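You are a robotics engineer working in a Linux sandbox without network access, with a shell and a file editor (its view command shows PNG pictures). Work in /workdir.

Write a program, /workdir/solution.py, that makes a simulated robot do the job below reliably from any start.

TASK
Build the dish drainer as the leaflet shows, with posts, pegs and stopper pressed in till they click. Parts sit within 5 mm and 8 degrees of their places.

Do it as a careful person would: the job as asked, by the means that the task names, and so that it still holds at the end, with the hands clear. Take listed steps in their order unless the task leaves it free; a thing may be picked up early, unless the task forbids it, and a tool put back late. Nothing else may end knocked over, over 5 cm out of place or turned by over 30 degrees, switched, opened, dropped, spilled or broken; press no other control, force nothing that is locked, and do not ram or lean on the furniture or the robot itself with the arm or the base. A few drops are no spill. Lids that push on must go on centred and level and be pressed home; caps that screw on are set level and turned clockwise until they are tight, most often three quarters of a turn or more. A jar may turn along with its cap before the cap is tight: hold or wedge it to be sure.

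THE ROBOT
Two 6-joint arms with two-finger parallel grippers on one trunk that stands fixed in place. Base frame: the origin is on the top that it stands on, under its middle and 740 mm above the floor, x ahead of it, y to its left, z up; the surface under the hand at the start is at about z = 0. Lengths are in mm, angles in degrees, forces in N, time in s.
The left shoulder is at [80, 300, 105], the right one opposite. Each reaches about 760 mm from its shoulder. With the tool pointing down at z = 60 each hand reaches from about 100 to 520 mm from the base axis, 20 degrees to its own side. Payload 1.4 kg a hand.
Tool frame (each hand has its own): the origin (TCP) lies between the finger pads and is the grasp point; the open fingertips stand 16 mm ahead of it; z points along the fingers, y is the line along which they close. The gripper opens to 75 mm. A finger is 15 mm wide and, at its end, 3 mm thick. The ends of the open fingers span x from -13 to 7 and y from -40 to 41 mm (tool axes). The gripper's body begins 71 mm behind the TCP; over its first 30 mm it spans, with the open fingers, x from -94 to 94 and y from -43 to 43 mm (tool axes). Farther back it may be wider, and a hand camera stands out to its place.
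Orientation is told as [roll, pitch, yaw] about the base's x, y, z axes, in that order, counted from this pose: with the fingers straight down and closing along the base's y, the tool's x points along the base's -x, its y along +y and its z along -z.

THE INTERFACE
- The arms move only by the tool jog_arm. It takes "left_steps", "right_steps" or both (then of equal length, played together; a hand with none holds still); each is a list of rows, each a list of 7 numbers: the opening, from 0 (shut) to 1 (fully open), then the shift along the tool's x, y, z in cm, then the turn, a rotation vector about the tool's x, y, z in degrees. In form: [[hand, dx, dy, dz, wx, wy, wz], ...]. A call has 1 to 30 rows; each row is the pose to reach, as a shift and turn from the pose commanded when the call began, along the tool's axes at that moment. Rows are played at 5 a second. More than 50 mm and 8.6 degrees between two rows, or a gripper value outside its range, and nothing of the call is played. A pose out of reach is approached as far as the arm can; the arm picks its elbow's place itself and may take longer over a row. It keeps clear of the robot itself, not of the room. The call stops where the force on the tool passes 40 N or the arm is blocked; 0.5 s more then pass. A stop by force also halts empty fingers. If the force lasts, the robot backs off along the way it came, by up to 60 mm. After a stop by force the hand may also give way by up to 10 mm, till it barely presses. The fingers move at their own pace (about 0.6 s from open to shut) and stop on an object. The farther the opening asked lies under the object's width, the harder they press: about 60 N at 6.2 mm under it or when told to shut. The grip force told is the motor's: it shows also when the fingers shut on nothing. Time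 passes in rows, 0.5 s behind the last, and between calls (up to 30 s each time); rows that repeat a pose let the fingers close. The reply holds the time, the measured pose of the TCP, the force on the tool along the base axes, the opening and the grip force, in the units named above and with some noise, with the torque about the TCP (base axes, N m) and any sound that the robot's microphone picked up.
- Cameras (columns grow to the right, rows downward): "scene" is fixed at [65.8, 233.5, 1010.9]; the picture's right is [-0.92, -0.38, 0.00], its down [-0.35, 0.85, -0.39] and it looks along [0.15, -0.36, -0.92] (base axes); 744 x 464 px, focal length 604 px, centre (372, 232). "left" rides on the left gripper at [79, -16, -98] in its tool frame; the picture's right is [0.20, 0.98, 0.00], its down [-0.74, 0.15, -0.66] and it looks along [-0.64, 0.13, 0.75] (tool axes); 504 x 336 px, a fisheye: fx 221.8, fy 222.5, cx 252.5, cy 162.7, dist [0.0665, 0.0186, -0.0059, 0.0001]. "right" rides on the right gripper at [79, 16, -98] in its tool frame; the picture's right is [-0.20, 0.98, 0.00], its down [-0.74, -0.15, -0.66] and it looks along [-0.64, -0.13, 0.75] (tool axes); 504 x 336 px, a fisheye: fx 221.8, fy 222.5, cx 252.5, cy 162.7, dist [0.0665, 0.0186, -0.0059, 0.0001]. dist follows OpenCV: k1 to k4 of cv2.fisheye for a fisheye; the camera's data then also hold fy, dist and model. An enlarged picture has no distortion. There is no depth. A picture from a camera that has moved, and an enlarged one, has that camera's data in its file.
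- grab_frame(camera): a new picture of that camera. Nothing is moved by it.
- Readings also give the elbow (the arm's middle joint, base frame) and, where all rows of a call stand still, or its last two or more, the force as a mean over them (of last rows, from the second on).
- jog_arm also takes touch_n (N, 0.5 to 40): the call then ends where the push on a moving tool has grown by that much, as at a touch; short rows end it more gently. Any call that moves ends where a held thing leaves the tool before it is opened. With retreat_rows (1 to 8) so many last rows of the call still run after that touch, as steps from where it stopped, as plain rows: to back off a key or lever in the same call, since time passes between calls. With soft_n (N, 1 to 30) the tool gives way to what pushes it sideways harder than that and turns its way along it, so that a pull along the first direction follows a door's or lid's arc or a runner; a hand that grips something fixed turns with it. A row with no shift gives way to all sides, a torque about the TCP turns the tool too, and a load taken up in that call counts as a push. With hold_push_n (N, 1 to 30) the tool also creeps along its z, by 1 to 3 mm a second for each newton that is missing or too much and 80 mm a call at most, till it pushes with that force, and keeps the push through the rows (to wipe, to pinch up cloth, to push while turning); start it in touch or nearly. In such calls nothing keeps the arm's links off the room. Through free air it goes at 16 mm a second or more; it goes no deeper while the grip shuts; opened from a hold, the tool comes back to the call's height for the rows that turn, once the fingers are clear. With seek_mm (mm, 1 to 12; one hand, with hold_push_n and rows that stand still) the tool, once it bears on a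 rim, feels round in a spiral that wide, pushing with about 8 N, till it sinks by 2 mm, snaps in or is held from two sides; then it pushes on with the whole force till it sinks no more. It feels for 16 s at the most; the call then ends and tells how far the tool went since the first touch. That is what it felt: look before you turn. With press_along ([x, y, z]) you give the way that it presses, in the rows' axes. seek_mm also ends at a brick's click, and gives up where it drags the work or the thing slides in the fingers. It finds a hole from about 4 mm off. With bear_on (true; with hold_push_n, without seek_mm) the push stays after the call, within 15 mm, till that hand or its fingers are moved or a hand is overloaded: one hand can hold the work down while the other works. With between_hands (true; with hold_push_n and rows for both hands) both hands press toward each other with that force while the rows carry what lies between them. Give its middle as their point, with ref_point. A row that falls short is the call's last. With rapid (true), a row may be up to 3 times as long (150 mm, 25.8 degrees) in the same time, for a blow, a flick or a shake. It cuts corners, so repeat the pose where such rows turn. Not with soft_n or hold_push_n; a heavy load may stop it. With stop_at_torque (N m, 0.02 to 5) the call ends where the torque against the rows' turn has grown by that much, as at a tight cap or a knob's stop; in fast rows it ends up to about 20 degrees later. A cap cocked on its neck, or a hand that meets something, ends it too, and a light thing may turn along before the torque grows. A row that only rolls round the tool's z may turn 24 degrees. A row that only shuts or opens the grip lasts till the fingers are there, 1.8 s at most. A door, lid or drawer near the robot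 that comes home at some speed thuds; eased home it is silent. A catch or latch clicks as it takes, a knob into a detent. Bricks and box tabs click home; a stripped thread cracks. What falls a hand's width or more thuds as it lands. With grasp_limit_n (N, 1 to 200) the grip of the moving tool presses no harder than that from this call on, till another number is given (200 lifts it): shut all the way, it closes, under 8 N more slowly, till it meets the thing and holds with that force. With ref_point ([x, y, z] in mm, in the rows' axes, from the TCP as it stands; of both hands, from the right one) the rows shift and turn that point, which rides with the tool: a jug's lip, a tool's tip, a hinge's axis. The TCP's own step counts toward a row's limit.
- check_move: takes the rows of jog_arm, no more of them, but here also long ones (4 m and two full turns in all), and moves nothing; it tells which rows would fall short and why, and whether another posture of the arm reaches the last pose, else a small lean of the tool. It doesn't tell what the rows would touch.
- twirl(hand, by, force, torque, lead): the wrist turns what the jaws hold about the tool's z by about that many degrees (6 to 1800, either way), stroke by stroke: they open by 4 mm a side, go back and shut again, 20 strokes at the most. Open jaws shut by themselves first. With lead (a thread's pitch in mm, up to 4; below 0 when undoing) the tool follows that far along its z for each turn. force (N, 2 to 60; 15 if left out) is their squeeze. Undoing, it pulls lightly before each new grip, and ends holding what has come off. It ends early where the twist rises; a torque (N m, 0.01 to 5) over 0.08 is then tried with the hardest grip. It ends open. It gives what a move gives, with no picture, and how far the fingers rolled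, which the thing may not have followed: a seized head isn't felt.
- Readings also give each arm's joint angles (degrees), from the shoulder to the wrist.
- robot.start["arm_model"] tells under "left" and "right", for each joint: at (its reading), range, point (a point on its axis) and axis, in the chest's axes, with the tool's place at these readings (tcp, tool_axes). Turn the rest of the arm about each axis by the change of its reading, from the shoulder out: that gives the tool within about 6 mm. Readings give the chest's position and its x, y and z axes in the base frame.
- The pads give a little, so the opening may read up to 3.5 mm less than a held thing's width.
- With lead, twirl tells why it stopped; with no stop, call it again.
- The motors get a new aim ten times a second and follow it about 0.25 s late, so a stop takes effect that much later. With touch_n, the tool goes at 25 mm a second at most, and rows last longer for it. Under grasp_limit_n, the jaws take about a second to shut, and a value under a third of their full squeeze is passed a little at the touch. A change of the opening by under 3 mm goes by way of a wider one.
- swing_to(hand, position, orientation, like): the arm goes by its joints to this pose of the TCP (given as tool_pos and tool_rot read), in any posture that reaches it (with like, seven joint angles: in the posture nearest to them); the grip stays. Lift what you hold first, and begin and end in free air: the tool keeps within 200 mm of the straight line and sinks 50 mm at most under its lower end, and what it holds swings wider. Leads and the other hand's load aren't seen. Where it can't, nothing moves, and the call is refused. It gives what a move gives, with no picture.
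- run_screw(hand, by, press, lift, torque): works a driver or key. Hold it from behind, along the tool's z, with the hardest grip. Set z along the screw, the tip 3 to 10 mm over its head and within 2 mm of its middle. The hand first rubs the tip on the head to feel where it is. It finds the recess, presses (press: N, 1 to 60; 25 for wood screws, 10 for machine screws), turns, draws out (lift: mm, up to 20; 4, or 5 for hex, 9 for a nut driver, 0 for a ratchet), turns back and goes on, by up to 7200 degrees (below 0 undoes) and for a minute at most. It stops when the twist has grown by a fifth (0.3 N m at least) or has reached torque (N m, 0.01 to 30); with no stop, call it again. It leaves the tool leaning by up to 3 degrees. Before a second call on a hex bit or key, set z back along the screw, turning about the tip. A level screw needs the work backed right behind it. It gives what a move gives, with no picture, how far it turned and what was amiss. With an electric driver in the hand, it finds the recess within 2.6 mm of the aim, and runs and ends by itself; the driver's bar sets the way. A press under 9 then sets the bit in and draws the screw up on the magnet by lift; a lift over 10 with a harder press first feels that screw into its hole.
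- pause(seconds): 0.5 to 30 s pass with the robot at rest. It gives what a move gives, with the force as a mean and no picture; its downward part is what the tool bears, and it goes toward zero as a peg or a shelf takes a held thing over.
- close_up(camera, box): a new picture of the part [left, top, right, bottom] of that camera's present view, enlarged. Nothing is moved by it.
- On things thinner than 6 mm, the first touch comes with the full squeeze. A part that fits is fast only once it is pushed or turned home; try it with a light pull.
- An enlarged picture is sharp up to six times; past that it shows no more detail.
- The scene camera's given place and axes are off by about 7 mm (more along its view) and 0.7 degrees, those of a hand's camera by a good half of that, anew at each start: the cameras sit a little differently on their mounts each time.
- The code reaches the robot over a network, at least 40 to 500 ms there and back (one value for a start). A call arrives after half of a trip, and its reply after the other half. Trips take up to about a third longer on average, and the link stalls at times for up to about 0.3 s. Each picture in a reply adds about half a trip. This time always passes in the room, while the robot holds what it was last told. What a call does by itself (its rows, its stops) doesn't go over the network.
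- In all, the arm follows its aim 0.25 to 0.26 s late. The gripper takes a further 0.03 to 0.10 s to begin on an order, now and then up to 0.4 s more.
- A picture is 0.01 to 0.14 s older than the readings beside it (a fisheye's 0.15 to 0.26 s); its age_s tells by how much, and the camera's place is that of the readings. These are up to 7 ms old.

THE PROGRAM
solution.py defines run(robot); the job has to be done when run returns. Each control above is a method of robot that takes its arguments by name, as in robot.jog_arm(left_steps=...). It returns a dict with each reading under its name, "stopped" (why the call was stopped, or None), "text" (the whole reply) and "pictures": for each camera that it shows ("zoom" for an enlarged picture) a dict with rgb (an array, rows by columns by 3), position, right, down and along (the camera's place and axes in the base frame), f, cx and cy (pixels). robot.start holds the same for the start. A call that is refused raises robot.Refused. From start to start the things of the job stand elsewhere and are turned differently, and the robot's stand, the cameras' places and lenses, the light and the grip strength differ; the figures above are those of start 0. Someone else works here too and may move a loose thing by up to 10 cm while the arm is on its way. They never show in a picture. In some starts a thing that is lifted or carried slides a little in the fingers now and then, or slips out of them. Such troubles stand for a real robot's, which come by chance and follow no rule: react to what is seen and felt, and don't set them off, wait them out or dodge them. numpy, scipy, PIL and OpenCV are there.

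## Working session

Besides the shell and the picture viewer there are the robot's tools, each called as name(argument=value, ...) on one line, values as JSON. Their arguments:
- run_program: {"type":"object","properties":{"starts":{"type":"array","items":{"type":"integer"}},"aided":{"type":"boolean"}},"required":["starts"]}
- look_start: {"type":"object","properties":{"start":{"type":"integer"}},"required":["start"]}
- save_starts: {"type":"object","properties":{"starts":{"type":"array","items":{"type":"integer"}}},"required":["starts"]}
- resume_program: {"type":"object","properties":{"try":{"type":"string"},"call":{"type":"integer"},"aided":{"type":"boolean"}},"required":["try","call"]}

Start 0 reads:
t: 0.0
left_tool_pos: [399.2, 297.1, 133.9]
left_tool_rot: [-0.3, -0.4, 0.5]
left_ft_force: [-0.6, -0.3, -1.0]
left_wrist_torque: [0.01, -0.01, 0.01]
left_grip_width: 75.1
left_grasp_force: 0.0
left_joint angles: [0.2, 24.8, 0.0, 72.2, 82.6, 89.7, 0.7]
left_elbow: [190.2, 299.0, 348.0]
right_tool_pos: [399.0, -296.4, 133.9]
right_tool_rot: [0.5, -0.3, -0.4]
right_ft_force: [-1.1, 0.0, -0.9]
right_wrist_torque: [0.01, -0.02, 0.0]
right_grip_width: 74.8
right_grasp_force: 0.1
right_joint angles: [0.3, 24.9, 0.0, 72.0, 82.7, 89.5, 0.7]
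right_elbow: [191.0, -300.4, 345.7]
chest position: [0.1, -0.1, 105.1]
chest axes: [[1.0, 0.0, 0.0], [0.0, 1.0, 0.0], [0.0, 0.0, 1.0]]
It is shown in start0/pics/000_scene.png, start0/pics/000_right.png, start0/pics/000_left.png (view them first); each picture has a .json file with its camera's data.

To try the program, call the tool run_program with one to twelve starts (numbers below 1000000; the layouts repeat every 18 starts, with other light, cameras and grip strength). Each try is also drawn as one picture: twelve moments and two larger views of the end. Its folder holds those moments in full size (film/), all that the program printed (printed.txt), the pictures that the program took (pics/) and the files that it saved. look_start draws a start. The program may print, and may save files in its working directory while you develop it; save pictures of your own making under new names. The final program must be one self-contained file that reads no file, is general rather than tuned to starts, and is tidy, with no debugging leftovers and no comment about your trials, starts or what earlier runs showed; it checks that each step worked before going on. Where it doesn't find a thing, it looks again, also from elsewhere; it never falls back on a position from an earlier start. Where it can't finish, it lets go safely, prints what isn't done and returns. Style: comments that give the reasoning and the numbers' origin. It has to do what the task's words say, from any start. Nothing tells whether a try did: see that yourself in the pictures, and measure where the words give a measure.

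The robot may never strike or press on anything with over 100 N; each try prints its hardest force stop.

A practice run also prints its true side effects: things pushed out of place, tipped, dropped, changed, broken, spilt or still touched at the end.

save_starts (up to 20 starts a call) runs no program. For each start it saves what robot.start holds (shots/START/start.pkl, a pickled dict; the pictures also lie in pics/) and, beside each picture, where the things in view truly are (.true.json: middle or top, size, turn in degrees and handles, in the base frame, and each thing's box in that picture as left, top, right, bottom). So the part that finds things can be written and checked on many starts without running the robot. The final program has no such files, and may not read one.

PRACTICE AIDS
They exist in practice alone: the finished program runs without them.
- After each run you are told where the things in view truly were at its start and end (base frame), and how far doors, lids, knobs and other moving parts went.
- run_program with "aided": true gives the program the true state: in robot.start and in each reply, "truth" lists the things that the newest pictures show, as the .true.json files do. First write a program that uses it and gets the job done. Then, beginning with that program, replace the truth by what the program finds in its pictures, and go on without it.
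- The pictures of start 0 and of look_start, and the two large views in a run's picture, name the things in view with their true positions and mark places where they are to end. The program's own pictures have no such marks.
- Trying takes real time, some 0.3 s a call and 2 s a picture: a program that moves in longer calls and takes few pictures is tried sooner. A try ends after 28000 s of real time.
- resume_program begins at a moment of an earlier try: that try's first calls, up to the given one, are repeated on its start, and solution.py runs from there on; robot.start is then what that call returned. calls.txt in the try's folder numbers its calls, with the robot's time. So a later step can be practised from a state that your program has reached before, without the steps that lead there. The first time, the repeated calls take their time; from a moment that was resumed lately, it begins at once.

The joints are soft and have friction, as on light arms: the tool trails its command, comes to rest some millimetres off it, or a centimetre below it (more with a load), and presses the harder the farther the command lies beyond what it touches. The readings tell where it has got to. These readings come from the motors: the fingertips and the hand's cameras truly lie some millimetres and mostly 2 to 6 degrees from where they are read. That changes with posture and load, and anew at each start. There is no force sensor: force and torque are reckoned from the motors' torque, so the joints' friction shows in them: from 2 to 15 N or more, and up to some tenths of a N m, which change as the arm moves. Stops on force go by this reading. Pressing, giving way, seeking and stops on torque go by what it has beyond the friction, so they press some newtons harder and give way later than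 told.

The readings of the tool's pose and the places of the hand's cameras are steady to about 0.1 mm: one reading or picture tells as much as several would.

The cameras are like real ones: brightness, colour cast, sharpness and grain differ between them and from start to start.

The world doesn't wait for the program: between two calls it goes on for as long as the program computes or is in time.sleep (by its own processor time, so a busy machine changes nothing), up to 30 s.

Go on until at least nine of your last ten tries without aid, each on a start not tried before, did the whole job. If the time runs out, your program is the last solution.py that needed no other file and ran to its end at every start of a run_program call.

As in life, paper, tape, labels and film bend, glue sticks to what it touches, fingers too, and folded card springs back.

```bash
cd /workdir; ls -laR . | head -50; cat start0/pics/*.json; nproc; free -g; python3 -V
```

```text
.:
total 16
drwxr-xr-x  4 agent agent 4096 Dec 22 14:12 .
drwxr-xr-x 22 root  root  4096 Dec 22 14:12 ..
drwxr-xr-x  2 agent agent 4096 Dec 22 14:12 pics
drwxr-xr-x  3 agent agent 4096 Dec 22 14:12 start0

./pics:
total 8
drwxr-xr-x 2 agent agent 4096 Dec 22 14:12 .
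drwxr-xr-x 4 agent agent 4096 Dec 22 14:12 ..

./start0:
total 12
drwxr-xr-x 3 agent agent 4096 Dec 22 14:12 .
drwxr-xr-x 4 agent agent 4096 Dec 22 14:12 ..
drwxr-xr-x 2 agent agent 4096 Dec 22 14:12 pics

./start0/pics:
total 956
drwxr-xr-x 2 agent agent   4096 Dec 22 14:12 .
drwxr-xr-x 3 agent agent   4096 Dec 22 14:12 ..
-rw-r--r-- 1 agent agent    268 Jan  1  1970 000_left.json
-rw-r--r-- 1 agent agent 232650 Jan  1  1970 000_left.png
-rw-r--r-- 1 agent agent    273 Jan  1  1970 000_right.json
-rw-r--r-- 1 agent agent 239972 Jan  1  1970 000_right.png
-rw-r--r-- 1 agent agent    196 Jan  1  1970 000_scene.json
-rw-r--r-- 1 agent agent 481249 Jan  1  1970 000_scene.png
{"position": [320.5, 281.1, 230.8], "right": [-0.212, 0.9772, -0.0063], "down": [0.732, 0.1631, 0.6615], "along": [0.6474, 0.1357, -0.7499], "f": 221.8, "cx": 252.5, "cy": 162.7, "fy": 222.5, "dist": [0.0665, 0.0186, -0.0059, 0.0001], "model": "fisheye", "age_s": 0.2}{"position": [320.7, -280.4, 231.5], "right": [0.2094, 0.9778, 0.0105], "down": [0.7333, -0.1641, 0.6598], "along": [0.6469, -0.1305, -0.7514], "f": 221.8, "cx": 252.5, "cy": 162.7, "fy": 222.5, "dist": [0.0665, 0.0186, -0.0059, 0.0001], "model": "fisheye", "age_s": 0.223}{"position": [65.8, 233.5, 1010.9], "right": [-0.9244, -0.3815, 0.0], "down": [-0.3509, 0.8503, -0.3923], "along": [0.1497, -0.3626, -0.9198], "f": 604.2, "cx": 372.0, "cy": 232.0, "age_s": 0.029}2
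               total        used        free      shared  buff/cache   available
Mem:               3           0           3           0           0           3
Swap:              0           0           0
Python 3.13.15
```

View /workdir/start0/pics/000_scene.png

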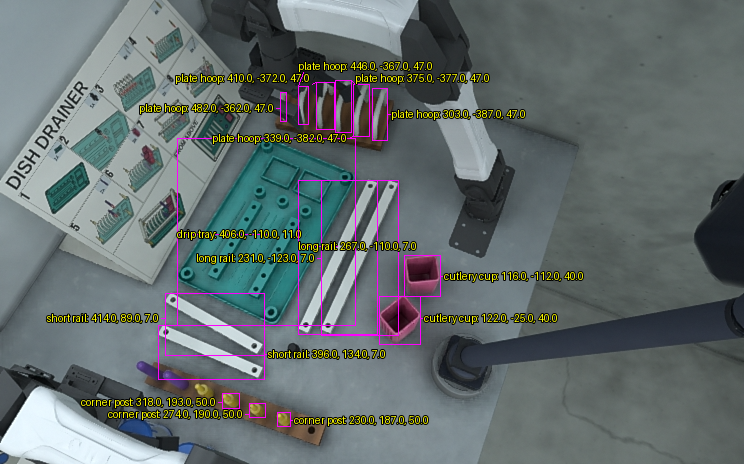

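View /workdir/start0/pics/000_right.png

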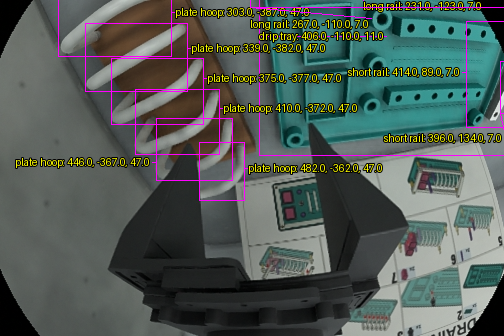

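View /workdir/start0/pics/000_left.png

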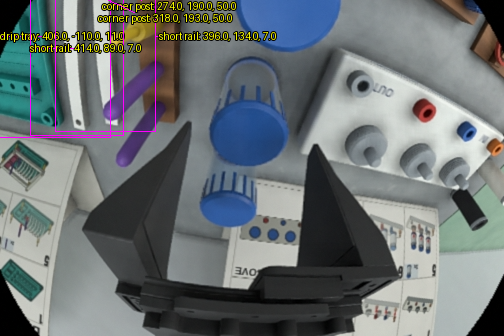

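save_starts(starts=[0,1,2,3,4,5,6,7,8,9,10,11,12,13,14,15,16,17])

```text
shots/0: start.pkl, pics/000_scene.true.json, pics/000_right.true.json, pics/000_left.true.json
shots/1: start.pkl, pics/000_scene.true.json, pics/000_right.true.json, pics/000_left.true.json
shots/2: start.pkl, pics/000_scene.true.json, pics/000_right.true.json, pics/000_left.true.json
shots/3: start.pkl, pics/000_scene.true.json, pics/000_right.true.json, pics/000_left.true.json
shots/4: start.pkl, pics/000_scene.true.json, pics/000_right.true.json, pics/000_left.true.json
shots/5: start.pkl, pics/000_scene.true.json, pics/000_right.true.json, pics/000_left.true.json
shots/6: start.pkl, pics/000_scene.true.json, pics/000_right.true.json, pics/000_left.true.json
shots/7: start.pkl, pics/000_scene.true.json, pics/000_right.true.json, pics/000_left.true.json
shots/8: start.pkl, pics/000_scene.true.json, pics/000_right.true.json, pics/000_left.true.json
shots/9: start.pkl, pics/000_scene.true.json, pics/000_right.true.json, pics/000_left.true.json
shots/10: start.pkl, pics/000_scene.true.json, pics/000_right.true.json, pics/000_left.true.json
shots/11: start.pkl, pics/000_scene.true.json, pics/000_right.true.json, pics/000_left.true.json
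shots/12: start.pkl, pics/000_scene.true.json, pics/000_right.true.json, pics/000_left.true.json
shots/13: start.pkl, pics/000_scene.true.json, pics/000_right.true.json, pics/000_left.true.json
shots/14: start.pkl, pics/000_scene.true.json, pics/000_right.true.json, pics/000_left.true.json
shots/15: start.pkl, pics/000_scene.true.json, pics/000_right.true.json, pics/000_left.true.json
shots/16: start.pkl, pics/000_scene.true.json, pics/000_right.true.json, pics/000_left.true.json
shots/17: start.pkl, pics/000_scene.true.json, pics/000_right.true.json, pics/000_left.true.json
```

```bash
cd /workdir; cat > solution.py <<'E'
import numpy as np, pickle
from PIL import Image
def run(robot):
    print({k:v for k,v in robot.start.items() if k!='pictures'})
    print([m for m in dir(robot)])
    for i,b in enumerate([[0,0,250,290],[0,100,124,224],[60,20,184,144],[110,0,234,124],[60,160,184,284],[120,70,244,194],[170,130,370,330],[260,60,400,170],[130,340,340,460],[270,240,450,360]]):
        r=robot.close_up(camera='scene',box=b)
        print(r['text'])
        print({k:(v.shape if hasattr(v,'shape') else v) for k,v in r['pictures']['zoom'].items()})
E
```

```text
(no output)
```

run_program(starts=[0], aided=true)

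```text
start 0: the program ran to its end; ended at 4 s after 10 calls; force stops 0; side effects: none; picture: runs/002_start0/film.png
truly, at the start (base frame, mm): drip tray middle [406.0, -110.0, 11.0], turned -93.0 degrees; plate hoop middle [303.0, -387.0, 47.0], turned 8.0 degrees; plate hoop middle [339.0, -382.0, 47.0], turned 8.0 degrees; plate hoop middle [375.0, -377.0, 47.0], turned 8.0 degrees; plate hoop middle [410.0, -372.0, 47.0], turned 8.0 degrees; plate hoop middle [446.0, -367.0, 47.0], turned 8.0 degrees; plate hoop middle [482.0, -362.0, 47.0], turned 8.0 degrees; cutlery cup middle [122.0, -25.0, 40.0], turned -28.0 degrees; cutlery cup middle [116.0, -112.0, 40.0], turned -62.0 degrees; long rail middle [231.0, -123.0, 7.0], turned -90.0 degrees; short rail middle [414.0, 89.0, 7.0], turned -6.0 degrees; long rail middle [267.0, -110.0, 7.0], turned -90.0 degrees; short rail middle [396.0, 134.0, 7.0], turned 0.0 degrees; corner post middle [230.0, 187.0, 50.0], turned 94.0 degrees; corner post middle [274.0, 190.0, 50.0], turned 94.0 degrees; corner post middle [318.0, 193.0, 50.0], turned 94.0 degrees
truly, at the end (base frame, mm): drip tray middle [406.0, -110.0, 11.0], turned -93.0 degrees; plate hoop middle [303.0, -387.0, 47.0], turned 8.0 degrees; plate hoop middle [339.0, -382.0, 47.0], turned 8.0 degrees; plate hoop middle [375.0, -377.0, 47.0], turned 8.0 degrees; plate hoop middle [410.0, -372.0, 47.0], turned 8.0 degrees; plate hoop middle [446.0, -367.0, 47.0], turned 8.0 degrees; plate hoop middle [482.0, -362.0, 47.0], turned 8.0 degrees; cutlery cup middle [122.0, -25.0, 40.0], turned -28.0 degrees; cutlery cup middle [116.0, -112.0, 40.0], turned -62.0 degrees; long rail middle [231.0, -123.0, 7.0], turned -90.0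 degrees; short rail middle [414.0, 89.0, 7.0], turned -6.0 degrees; long rail middle [267.0, -110.0, 7.0], turned -90.0 degrees; short rail middle [396.0, 134.0, 7.0], turned 0.0 degrees; corner post middle [230.0, 187.0, 50.0], turned 94.0 degrees; corner post middle [274.0, 190.0, 50.0], turned 94.0 degrees; corner post middle [318.0, 193.0, 50.0], turned 94.0 degrees
'slides': [False, False, False, False, False, False, False], 'tcp': [399.0, -296.4, 29.0], 'tool_axes': [[-1.0, 0.0078, -0.006], [0.0078, 0.9999, 0.008], [0.0061, 0.008, -1.0]]}}}
['Refused', '__class__', '__delattr__', '__dict__', '__dir__', '__doc__', '__eq__', '__firstlineno__', '__format__', '__ge__', '__getattr__', '__getattribute__', '__getstate__', '__gt__', '__hash__', '__init__', '__init_subclass__', '__le__', '__lt__', '__module__', '__ne__', '__new__', '__reduce__', '__reduce_ex__', '__repr__', '__setattr__', '__sizeof__', '__static_attributes__', '__str__', '__subclasshook__', '__weakref__', '_answer', '_n', 'start']
1.60 times; it has an f, cx and cy of its own
{'position': (3,), 'right': (3,), 'down': (3,), 'along': (3,), 'f': 966.7, 'cx': 595.2, 'cy': 371.2, 'age_s': 0.033, 'rgb': (464, 744, 3)}
3.74 times; it has an f, cx and cy of its own
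{'position': (3,), 'right': (3,), 'down': (3,), 'along': (3,), 'f': 2260.9, 'cx': 1392.0, 'cy': 493.9, 'age_s': 0.031, 'rgb': (464, 744, 3)}
3.74 times; it has an f, cx and cy of its own
{'position': (3,), 'right': (3,), 'down': (3,), 'along': (3,), 'f': 2260.9, 'cx': 1307.5, 'cy': 793.3, 'age_s': 0.039, 'rgb': (464, 744, 3)}
3.74 times; it has an f, cx and cy of its own
{'position': (3,), 'right': (3,), 'down': (3,), 'along': (3,), 'f': 2260.9, 'cx': 1120.4, 'cy': 868.1, 'age_s': 0.024, 'rgb': (464, 744, 3)}
3.74 times; it has an f, cx and cy of its own
{'position': (3,), 'right': (3,), 'down': (3,), 'along': (3,), 'f': 2260.9, 'cx': 1307.5, 'cy': 269.4, 'age_s': 0.032, 'rgb': (464, 744, 3)}
3.74 times; it has an f, cx and cy of its own
{'position': (3,), 'right': (3,), 'down': (3,), 'along': (3,), 'f': 2260.9, 'cx': 1083.0, 'cy': 606.2, 'age_s': 0.04, 'rgb': (464, 744, 3)}
2.32 times; it has an f, cx and cy of its own
{'position': (3,), 'right': (3,), 'down': (3,), 'along': (3,), 'f': 1401.7, 'cx': 608.6, 'cy': 236.6, 'age_s': 0.015, 'rgb': (464, 744, 3)}
4.22 times; it has an f, cx and cy of its own
{'position': (3,), 'right': (3,), 'down': (3,), 'along': (3,), 'f': 2548.6, 'cx': 549.2, 'cy': 725.5, 'age_s': 0.03, 'rgb': (464, 744, 3)}
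3.54 times; it has an f, cx and cy of its own
{'position': (3,), 'right': (3,), 'down': (3,), 'along': (3,), 'f': 2140.6, 'cx': 857.4, 'cy': -357.9, 'age_s': 0.024, 'rgb': (464, 744, 3)}
3.87 times; it has an f, cx and cy of its own
{'position': (3,), 'right': (3,), 'down': (3,), 'along': (3,), 'f': 2336.2, 'cx': 418.4, 'cy': -30.9, 'age_s': 0.042, 'rgb': (464, 744, 3)}
```

```bash
cd /workdir; ls -R runs | head -60; cat runs/002_start0/printed.txt | head -c 9000; cat shots/0/pics/000_scene.true.json
```

```text
runs:
002_start0

runs/002_start0:
calls.txt
film
film.png
pics
printed.txt
solution.py

runs/002_start0/film:
00_0s.png
01_0s.png
02_0s.png
03_0s.png
04_0s.png
05_0s.png
06_4s.png
07_4s.png
08_4s.png
09_4s.png
10_4s.png
11_4s.png

runs/002_start0/pics:
000_left.json
000_left.png
000_right.json
000_right.png
000_scene.json
000_scene.png
001_zoom.json
001_zoom.png
002_zoom.json
002_zoom.png
003_zoom.json
003_zoom.png
004_zoom.json
004_zoom.png
005_zoom.json
005_zoom.png
006_zoom.json
006_zoom.png
007_zoom.json
007_zoom.png
008_zoom.json
008_zoom.png
009_zoom.json
009_zoom.png
010_zoom.json
010_zoom.png
{'stopped': None, 'text': 't: 0.0\nleft_tool_pos: [399.2, 297.1, 133.9]\nleft_tool_rot: [-0.3, -0.4, 0.5]\nleft_ft_force: [-0.6, -0.3, -1.0]\nleft_wrist_torque: [0.01, -0.01, 0.01]\nleft_grip_width: 75.1\nleft_grasp_force: 0.0\nleft_joint angles: [0.2, 24.8, 0.0, 72.2, 82.6, 89.7, 0.7]\nleft_elbow: [190.2, 299.0, 348.0]\nright_tool_pos: [399.0, -296.4, 133.9]\nright_tool_rot: [0.5, -0.3, -0.4]\nright_ft_force: [-1.1, 0.0, -0.9]\nright_wrist_torque: [0.01, -0.02, 0.0]\nright_grip_width: 74.8\nright_grasp_force: 0.1\nright_joint angles: [0.3, 24.9, 0.0, 72.0, 82.7, 89.5, 0.7]\nright_elbow: [191.0, -300.4, 345.7]\nchest position: [0.1, -0.1, 105.1]\nchest axes: [[1.0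, 0.0, 0.0], [0.0, 1.0, 0.0], [0.0, 0.0, 1.0]]', 't': 0.0, 'left_tool_pos': [399.2, 297.1, 133.9], 'left_tool_rot': [-0.3, -0.4, 0.5], 'left_ft_force': [-0.6, -0.3, -1.0], 'left_wrist_torque': [0.01, -0.01, 0.01], 'left_grip_width': 75.1, 'left_grasp_force': 0.0, 'left_joint angles': [0.2, 24.8, 0.0, 72.2, 82.6, 89.7, 0.7], 'left_elbow': [190.2, 299.0, 348.0], 'right_tool_pos': [399.0, -296.4, 133.9], 'right_tool_rot': [0.5, -0.3, -0.4], 'right_ft_force': [-1.1, 0.0, -0.9], 'right_wrist_torque': [0.01, -0.02, 0.0], 'right_grip_width': 74.8, 'right_grasp_force': 0.1, 'right_joint angles': [0.3, 24.9, 0.0, 72.0, 82.7, 89.5, 0.7], 'right_elbow': [191.0, -300.4, 345.7], 'chest position': [0.1, -0.1, 105.1], 'chest axes': [[1.0, 0.0, 0.0], [0.0, 1.0, 0.0], [0.0, 0.0, 1.0]], 'truth': [{'name': 'drip tray', 'centre': [406.0, -110.0, 11.0], 'size': [320.0, 200.0, 21.0], 'yaw': -93.0, 'tilt': 0, 'foot_top_z': [0.0, 21.0]}, {'name': 'plate hoop', 'centre': [303.0, -387.0, 47.0], 'size': [10.0, 92.0, 84.0], 'yaw': 8.0, 'tilt': 0, 'foot_top_z': [5.0, 89.0]}, {'name': 'plate hoop', 'centre': [339.0, -382.0, 47.0], 'size': [10.0, 92.0, 84.0], 'yaw': 8.0, 'tilt': 0, 'foot_top_z': [5.0, 89.0]}, {'name': 'plate hoop', 'centre': [375.0, -377.0, 47.0], 'size': [10.0, 92.0, 84.0], 'yaw': 8.0, 'tilt': 0, 'foot_top_z': [5.0, 89.0]}, {'name': 'plate hoop', 'centre': [410.0, -372.0, 47.0], 'size': [10.0, 92.0, 84.0], 'yaw': 8.0, 'tilt': 0, 'foot_top_z': [5.0, 89.0]}, {'name': 'plate hoop', 'centre': [446.0, -367.0, 47.0], 'size': [10.0, 92.0, 84.0], 'yaw': 8.0, 'tilt': 0, 'foot_top_z': [5.0, 89.0]}, {'name': 'plate hoop', 'centre': [482.0, -362.0, 47.0], 'size': [10.0, 92.0, 84.0], 'yaw': 8.0, 'tilt': 0, 'foot_top_z': [5.0, 89.0]}, {'name': 'cutlery cup', 'centre': [122.0, -25.0, 40.0], 'size':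 [46.0, 54.0, 80.0], 'yaw': -28.0, 'tilt': 0, 'foot_top_z': [0.0, 80.0]}, {'name': 'cutlery cup', 'centre': [116.0, -112.0, 40.0], 'size': [46.0, 54.0, 80.0], 'yaw': -62.0, 'tilt': 0, 'foot_top_z': [0.0, 80.0]}, {'name': 'long rail', 'centre': [231.0, -123.0, 7.0], 'size': [308.0, 18.0, 14.0], 'yaw': -90.0, 'tilt': 0, 'foot_top_z': [0.0, 14.0]}, {'name': 'short rail', 'centre': [414.0, 89.0, 7.0], 'size': [188.0, 18.0, 14.0], 'yaw': -6.0, 'tilt': 0, 'foot_top_z': [0.0, 14.0]}, {'name': 'long rail', 'centre': [267.0, -110.0, 7.0], 'size': [308.0, 18.0, 14.0], 'yaw': -90.0, 'tilt': 0, 'foot_top_z': [0.0, 14.0]}, {'name': 'short rail', 'centre': [396.0, 134.0, 7.0], 'size': [188.0, 18.0, 14.0], 'yaw': 0.0, 'tilt': 0, 'foot_top_z': [0.0, 14.0]}, {'name': 'corner post', 'centre': [230.0, 187.0, 50.0], 'size': [16.0, 16.0, 85.0], 'yaw': 94.0, 'tilt': 0, 'foot_top_z': [7.0, 92.0]}, {'name': 'corner post', 'centre': [274.0, 190.0, 50.0], 'size': [16.0, 16.0, 85.0], 'yaw': 94.0, 'tilt': 0, 'foot_top_z': [7.0, 92.0]}, {'name': 'corner post', 'centre': [318.0, 193.0, 50.0], 'size': [16.0, 16.0, 85.0], 'yaw': 94.0, 'tilt': 0, 'foot_top_z': [7.0, 92.0]}], 'arm_model': {'left': {'at': [0.24, 24.85, 0.0, 72.16, 82.57, 89.66, 0.71], 'range': [[-148.0, 173.0], [-88.0, 118.0], [0.0, 0.0], [2.0, 175.0], [-88.0, 88.0], [2.0, 178.0], [-118.0, 118.0]], 'point': [[60.0, 300.0, -40.9], [80.0, 299.9, 0.0], [80.0, 299.9, 0.0], [190.9, 299.4, 239.6], [441.4, 298.3, 269.3], [481.4, 298.2, 195.6], [442.2, 298.2, 160.0]], 'axis': [[0.0, 0.0, -1.0], [0.0043, 1.0, 0.0], [0.0, 0.0, 0.0], [0.0043, 1.0, 0.0], [0.0043, 1.0, 0.0], [1.0, -0.0043, 0.0073], [-0.0073, 0.006, 1.0]], 'slides': [False, False, False, False, False, False, False], 'tcp': [399.2, 297.0, 28.7], 'tool_axes': [[-0.9999, -0.0081, -0.0072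], [-0.008, 1.0, -0.006], [0.0073, -0.006, -1.0]]}, 'right': {'at': [0.29, 24.88, 0.0, 72.04, 82.72, 89.54, 0.74], 'range': [[-148.0, 173.0], [-88.0, 118.0], [0.0, 0.0], [2.0, 175.0], [-88.0, 88.0], [2.0, 178.0], [-118.0, 118.0]], 'point': [[60.0, -300.0, -40.9], [80.0, -299.9, 0.0], [80.0, -299.9, 0.0], [191.1, -299.3, 239.5], [441.5, -298.0, 269.5], [481.5, -297.9, 195.8], [442.2, -297.8, 160.2]], 'axis': [[0.0, 0.0, 1.0], [-0.0051, 1.0, 0.0], [0.0, 0.0, 0.0], [-0.0051, 1.0, 0.0], [-0.0051, 1.0, 0.0], [-1.0, -0.0051, -0.0061], [0.0061, 0.008, -1.0]], 'slides': [False, False, False, False, False, False, False], 'tcp': [399.0, -296.4, 29.0], 'tool_axes': [[-1.0, 0.0078, -0.006], [0.0078, 0.9999, 0.008], [0.0061, 0.008, -1.0]]}}}
['Refused', '__class__', '__delattr__', '__dict__', '__dir__', '__doc__', '__eq__', '__firstlineno__', '__format__', '__ge__', '__getattr__', '__getattribute__', '__getstate__', '__gt__', '__hash__', '__init__', '__init_subclass__', '__le__', '__lt__', '__module__', '__ne__', '__new__', '__reduce__', '__reduce_ex__', '__repr__', '__setattr__', '__sizeof__', '__static_attributes__', '__str__', '__subclasshook__', '__weakref__', '_answer', '_n', 'start']
1.60 times; it has an f, cx and cy of its own
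{'position': (3,), 'right': (3,), 'down': (3,), 'along': (3,), 'f': 966.7, 'cx': 595.2, 'cy': 371.2, 'age_s': 0.033, 'rgb': (464, 744, 3)}
3.74 times; it has an f, cx and cy of its own
{'position': (3,), 'right': (3,), 'down': (3,), 'along': (3,), 'f': 2260.9, 'cx': 1392.0, 'cy': 493.9, 'age_s': 0.031, 'rgb': (464, 744, 3)}
3.74 times; it has an f, cx and cy of its own
{'position': (3,), 'right': (3,), 'down': (3,), 'along': (3,), 'f': 2260.9, 'cx': 1307.5, 'cy': 793.3, 'age_s': 0.039, 'rgb': (464, 744, 3)}
3.74 times; it has an f, cx and cy of its own
{'position': (3,), 'right': (3,), 'down': (3,), 'along': (3,), 'f': 2260.9, 'cx': 1120.4, 'cy': 868.1, 'age_s': 0.024, 'rgb': (464, 744, 3)}
3.74 times; it has an f, cx and cy of its own
{'position': (3,), 'right': (3,), 'down': (3,), 'along': (3,), 'f': 2260.9, 'cx': 1307.5, 'cy': 269.4, 'age_s': 0.032, 'rgb': (464, 744, 3)}
3.74 times; it has an f, cx and cy of its own
{'position': (3,), 'right': (3,), 'down': (3,), 'along': (3,), 'f': 2260.9, 'cx': 1083.0, 'cy': 606.2, 'age_s': 0.04, 'rgb': (464, 744, 3)}
2.32 times; it has an f, cx and cy of its own
{'position': (3,), 'right': (3,), 'down': (3,), 'along': (3,), 'f': 1401.7, 'cx': 608.6, 'cy': 236.6, 'age_s': 0.015, 'rgb': (464, 744, 3)}
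4.22 times; it has an f, cx and cy of its own
{'position': (3,), 'right': (3,), 'down': (3,), 'along': (3,), 'f': 2548.6, 'cx': 549.2, 'cy': 725.5, 'age_s': 0.03, 'rgb': (464, 744, 3)}
3.54 times; it has an f, cx and cy of its own
{'position': (3,), 'right': (3,), 'down': (3,), 'along': (3,), 'f': 2140.6, 'cx': 857.4, 'cy': -357.9, 'age_s': 0.024, 'rgb': (464, 744, 3)}
3.87 times; it has an f, cx and cy of its own
{'position': (3,), 'right': (3,), 'down': (3,), 'along': (3,), 'f': 2336.2, 'cx': 418.4, 'cy': -30.9, 'age_s': 0.042, 'rgb': (464, 744, 3)}
{"time_s": 0.0, "things": [{"name": "drip tray", "centre": [406.0, -110.0, 11.0], "size": [320.0, 200.0, 21.0], "yaw": -93.0, "tilt": 0, "foot_top_z": [0.0, 21.0], "box": [177, 138, 355, 325]}, {"name": "plate hoop", "centre": [303.0, -387.0, 47.0], "size": [10.0, 92.0, 84.0], "yaw": 8.0, "tilt": 0, "foot_top_z": [5.0, 89.0], "box": [372, 88, 387, 140]}, {"name": "plate hoop", "centre": [339.0, -382.0, 47.0], "size": [10.0, 92.0, 84.0], "yaw": 8.0, "tilt": 0, "foot_top_z": [5.0, 89.0], "box": [353, 84, 369, 136]}, {"name": "plate hoop", "centre": [375.0, -377.0, 47.0], "size": [10.0, 92.0, 84.0], "yaw": 8.0, "tilt": 0, "foot_top_z": [5.0, 89.0], "box": [335, 80, 351, 132]}, {"name": "plate hoop", "centre": [410.0, -372.0, 47.0], "size": [10.0, 92.0, 84.0], "yaw": 8.0, "tilt": 0, "foot_top_z": [5.0, 89.0], "box": [316, 82, 334, 129]}, {"name": "plate hoop", "centre": [446.0, -367.0, 47.0], "size": [10.0, 92.0, 84.0], "yaw": 8.0, "tilt": 0, "foot_top_z": [5.0, 89.0], "box": [298, 86, 308, 124]}, {"name": "plate hoop", "centre": [482.0, -362.0, 47.0], "size": [10.0, 92.0, 84.0], "yaw": 8.0, "tilt": 0, "foot_top_z": [5.0, 89.0], "box": [280, 92, 286, 121]}, {"name": "cutlery cup", "centre": [122.0, -25.0, 40.0], "size": [46.0,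 54.0, 80.0], "yaw": -28.0, "tilt": 0, "foot_top_z": [0.0, 80.0], "box": [379, 296, 420, 344]}, {"name": "cutlery cup", "centre": [116.0, -112.0, 40.0], "size": [46.0, 54.0, 80.0], "yaw": -62.0, "tilt": 0, "foot_top_z": [0.0, 80.0], "box": [404, 255, 440, 296]}, {"name": "long rail", "centre": [231.0, -123.0, 7.0], "size": [308.0, 18.0, 14.0], "yaw": -90.0, "tilt": 0, "foot_top_z": [0.0, 14.0], "box": [321, 180, 398, 335]}, {"name": "short rail", "centre": [414.0, 89.0, 7.0], "size": [188.0, 18.0, 14.0], "yaw": -6.0, "tilt": 0, "foot_top_z": [0.0, 14.0], "box": [165, 293, 264, 355]}, {"name": "long rail", "centre": [267.0, -110.0, 7.0], "size": [308.0, 18.0, 14.0], "yaw": -90.0, "tilt": 0, "foot_top_z": [0.0, 14.0], "box": [298, 180, 377, 334]}, {"name": "short rail", "centre": [396.0, 134.0, 7.0], "size": [188.0, 18.0, 14.0], "yaw": 0.0, "tilt": 0, "foot_top_z": [0.0, 14.0], "box": [158, 325, 264, 379]}, {"name": "corner post", "centre": [230.0, 187.0, 50.0], "size": [16.0, 16.0, 85.0], "yaw": 94.0, "tilt": 0, "foot_top_z": [7.0, 92.0], "box": [277, 412, 290, 426]}, {"name": "corner post", "centre": [274.0, 190.0, 50.0], "size": [16.0, 16.0, 85.0], "yaw": 94.0, "tilt": 0, "foot_top_z": [7.0, 92.0], "box": [249, 403, 265, 417]}, {"name": "corner post", "centre": [318.0, 193.0, 50.0], "size": [16.0, 16.0, 85.0], "yaw": 94.0, "tilt": 0, "foot_top_z": [7.0, 92.0], "box": [222, 393, 239, 408]}]}
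```

View /workdir/runs/002_start0/film.png

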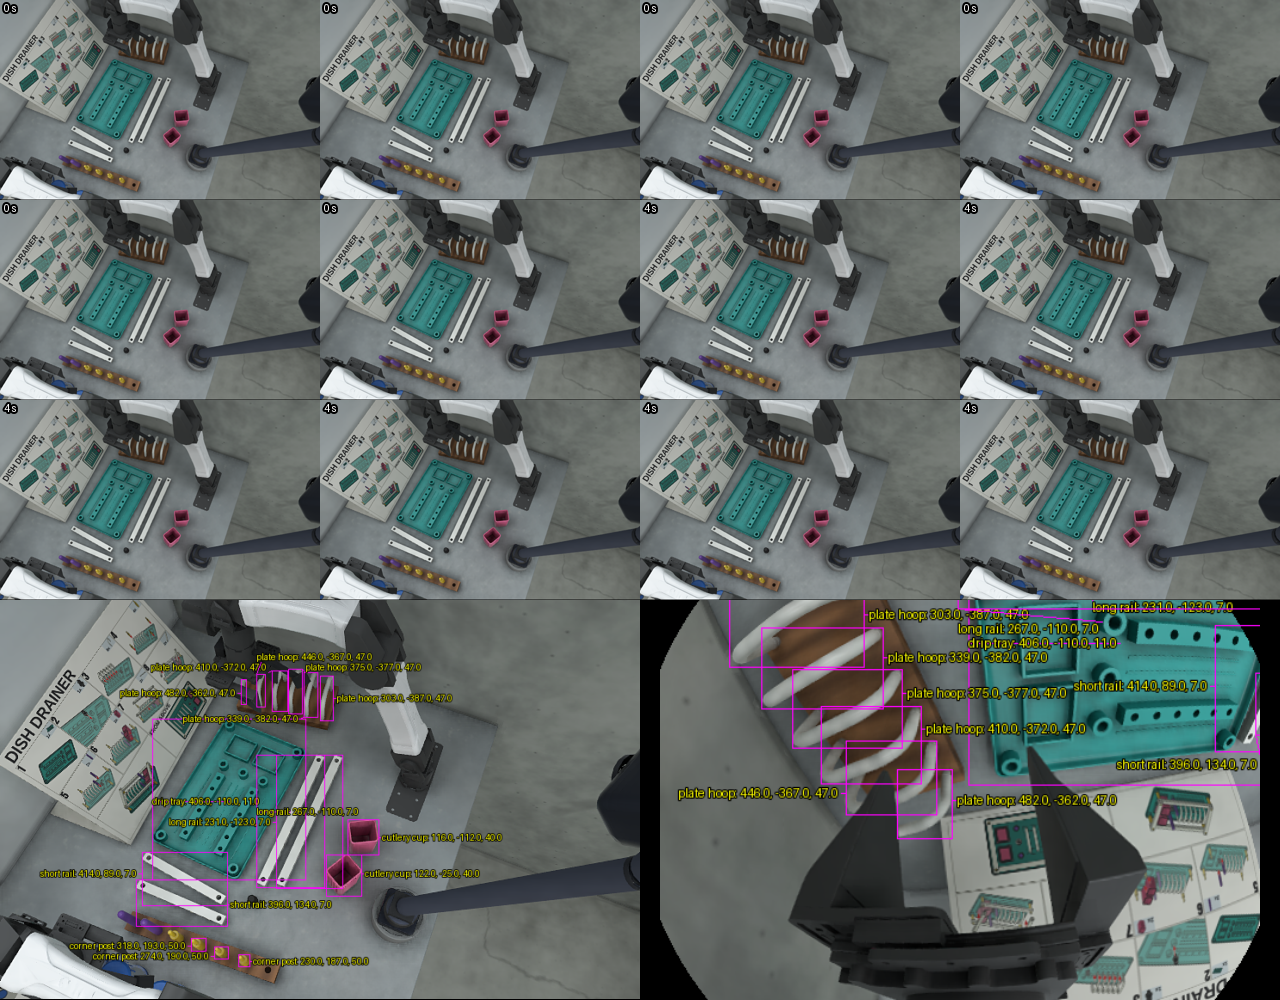

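View /workdir/runs/002_start0/pics/001_zoom.png

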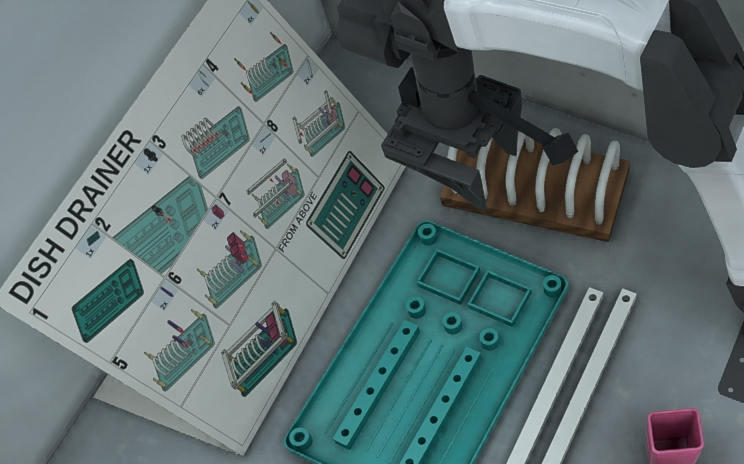

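View /workdir/runs/002_start0/pics/007_zoom.png

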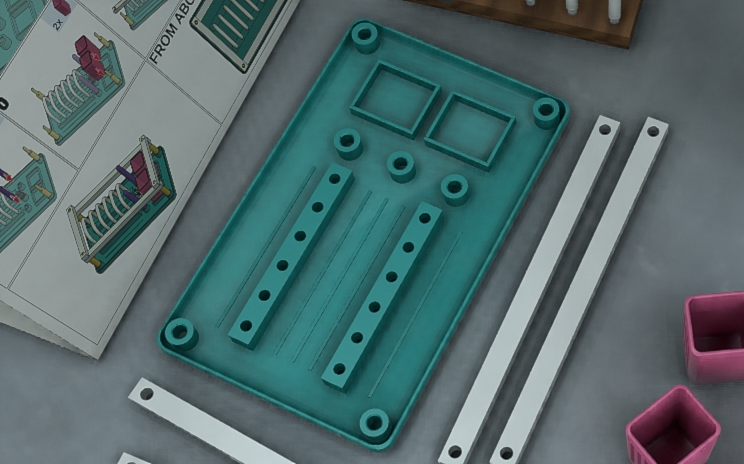

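```bash
cd /workdir; mkdir -p tmp; python3 -c "
from PIL import Image, ImageDraw
W,H=500,312
for part,rng in enumerate([range(0,9),range(9,18)]):
    im=Image.new('RGB',(W*3,H*3))
    import pickle
    for k,i in enumerate(rng):
        s=pickle.load(open(f'shots/{i}/start.pkl','rb'))
        a=Image.fromarray(s['pictures']['scene']['rgb']).resize((W,H),Image.LANCZOS)
        ImageDraw.Draw(a).text((5,5),str(i),fill='red')
        im.paste(a,((k%3)*W,(k//3)*H))
    im.save(f'tmp/all{part}.png')
"
```

```text
(no output)
```

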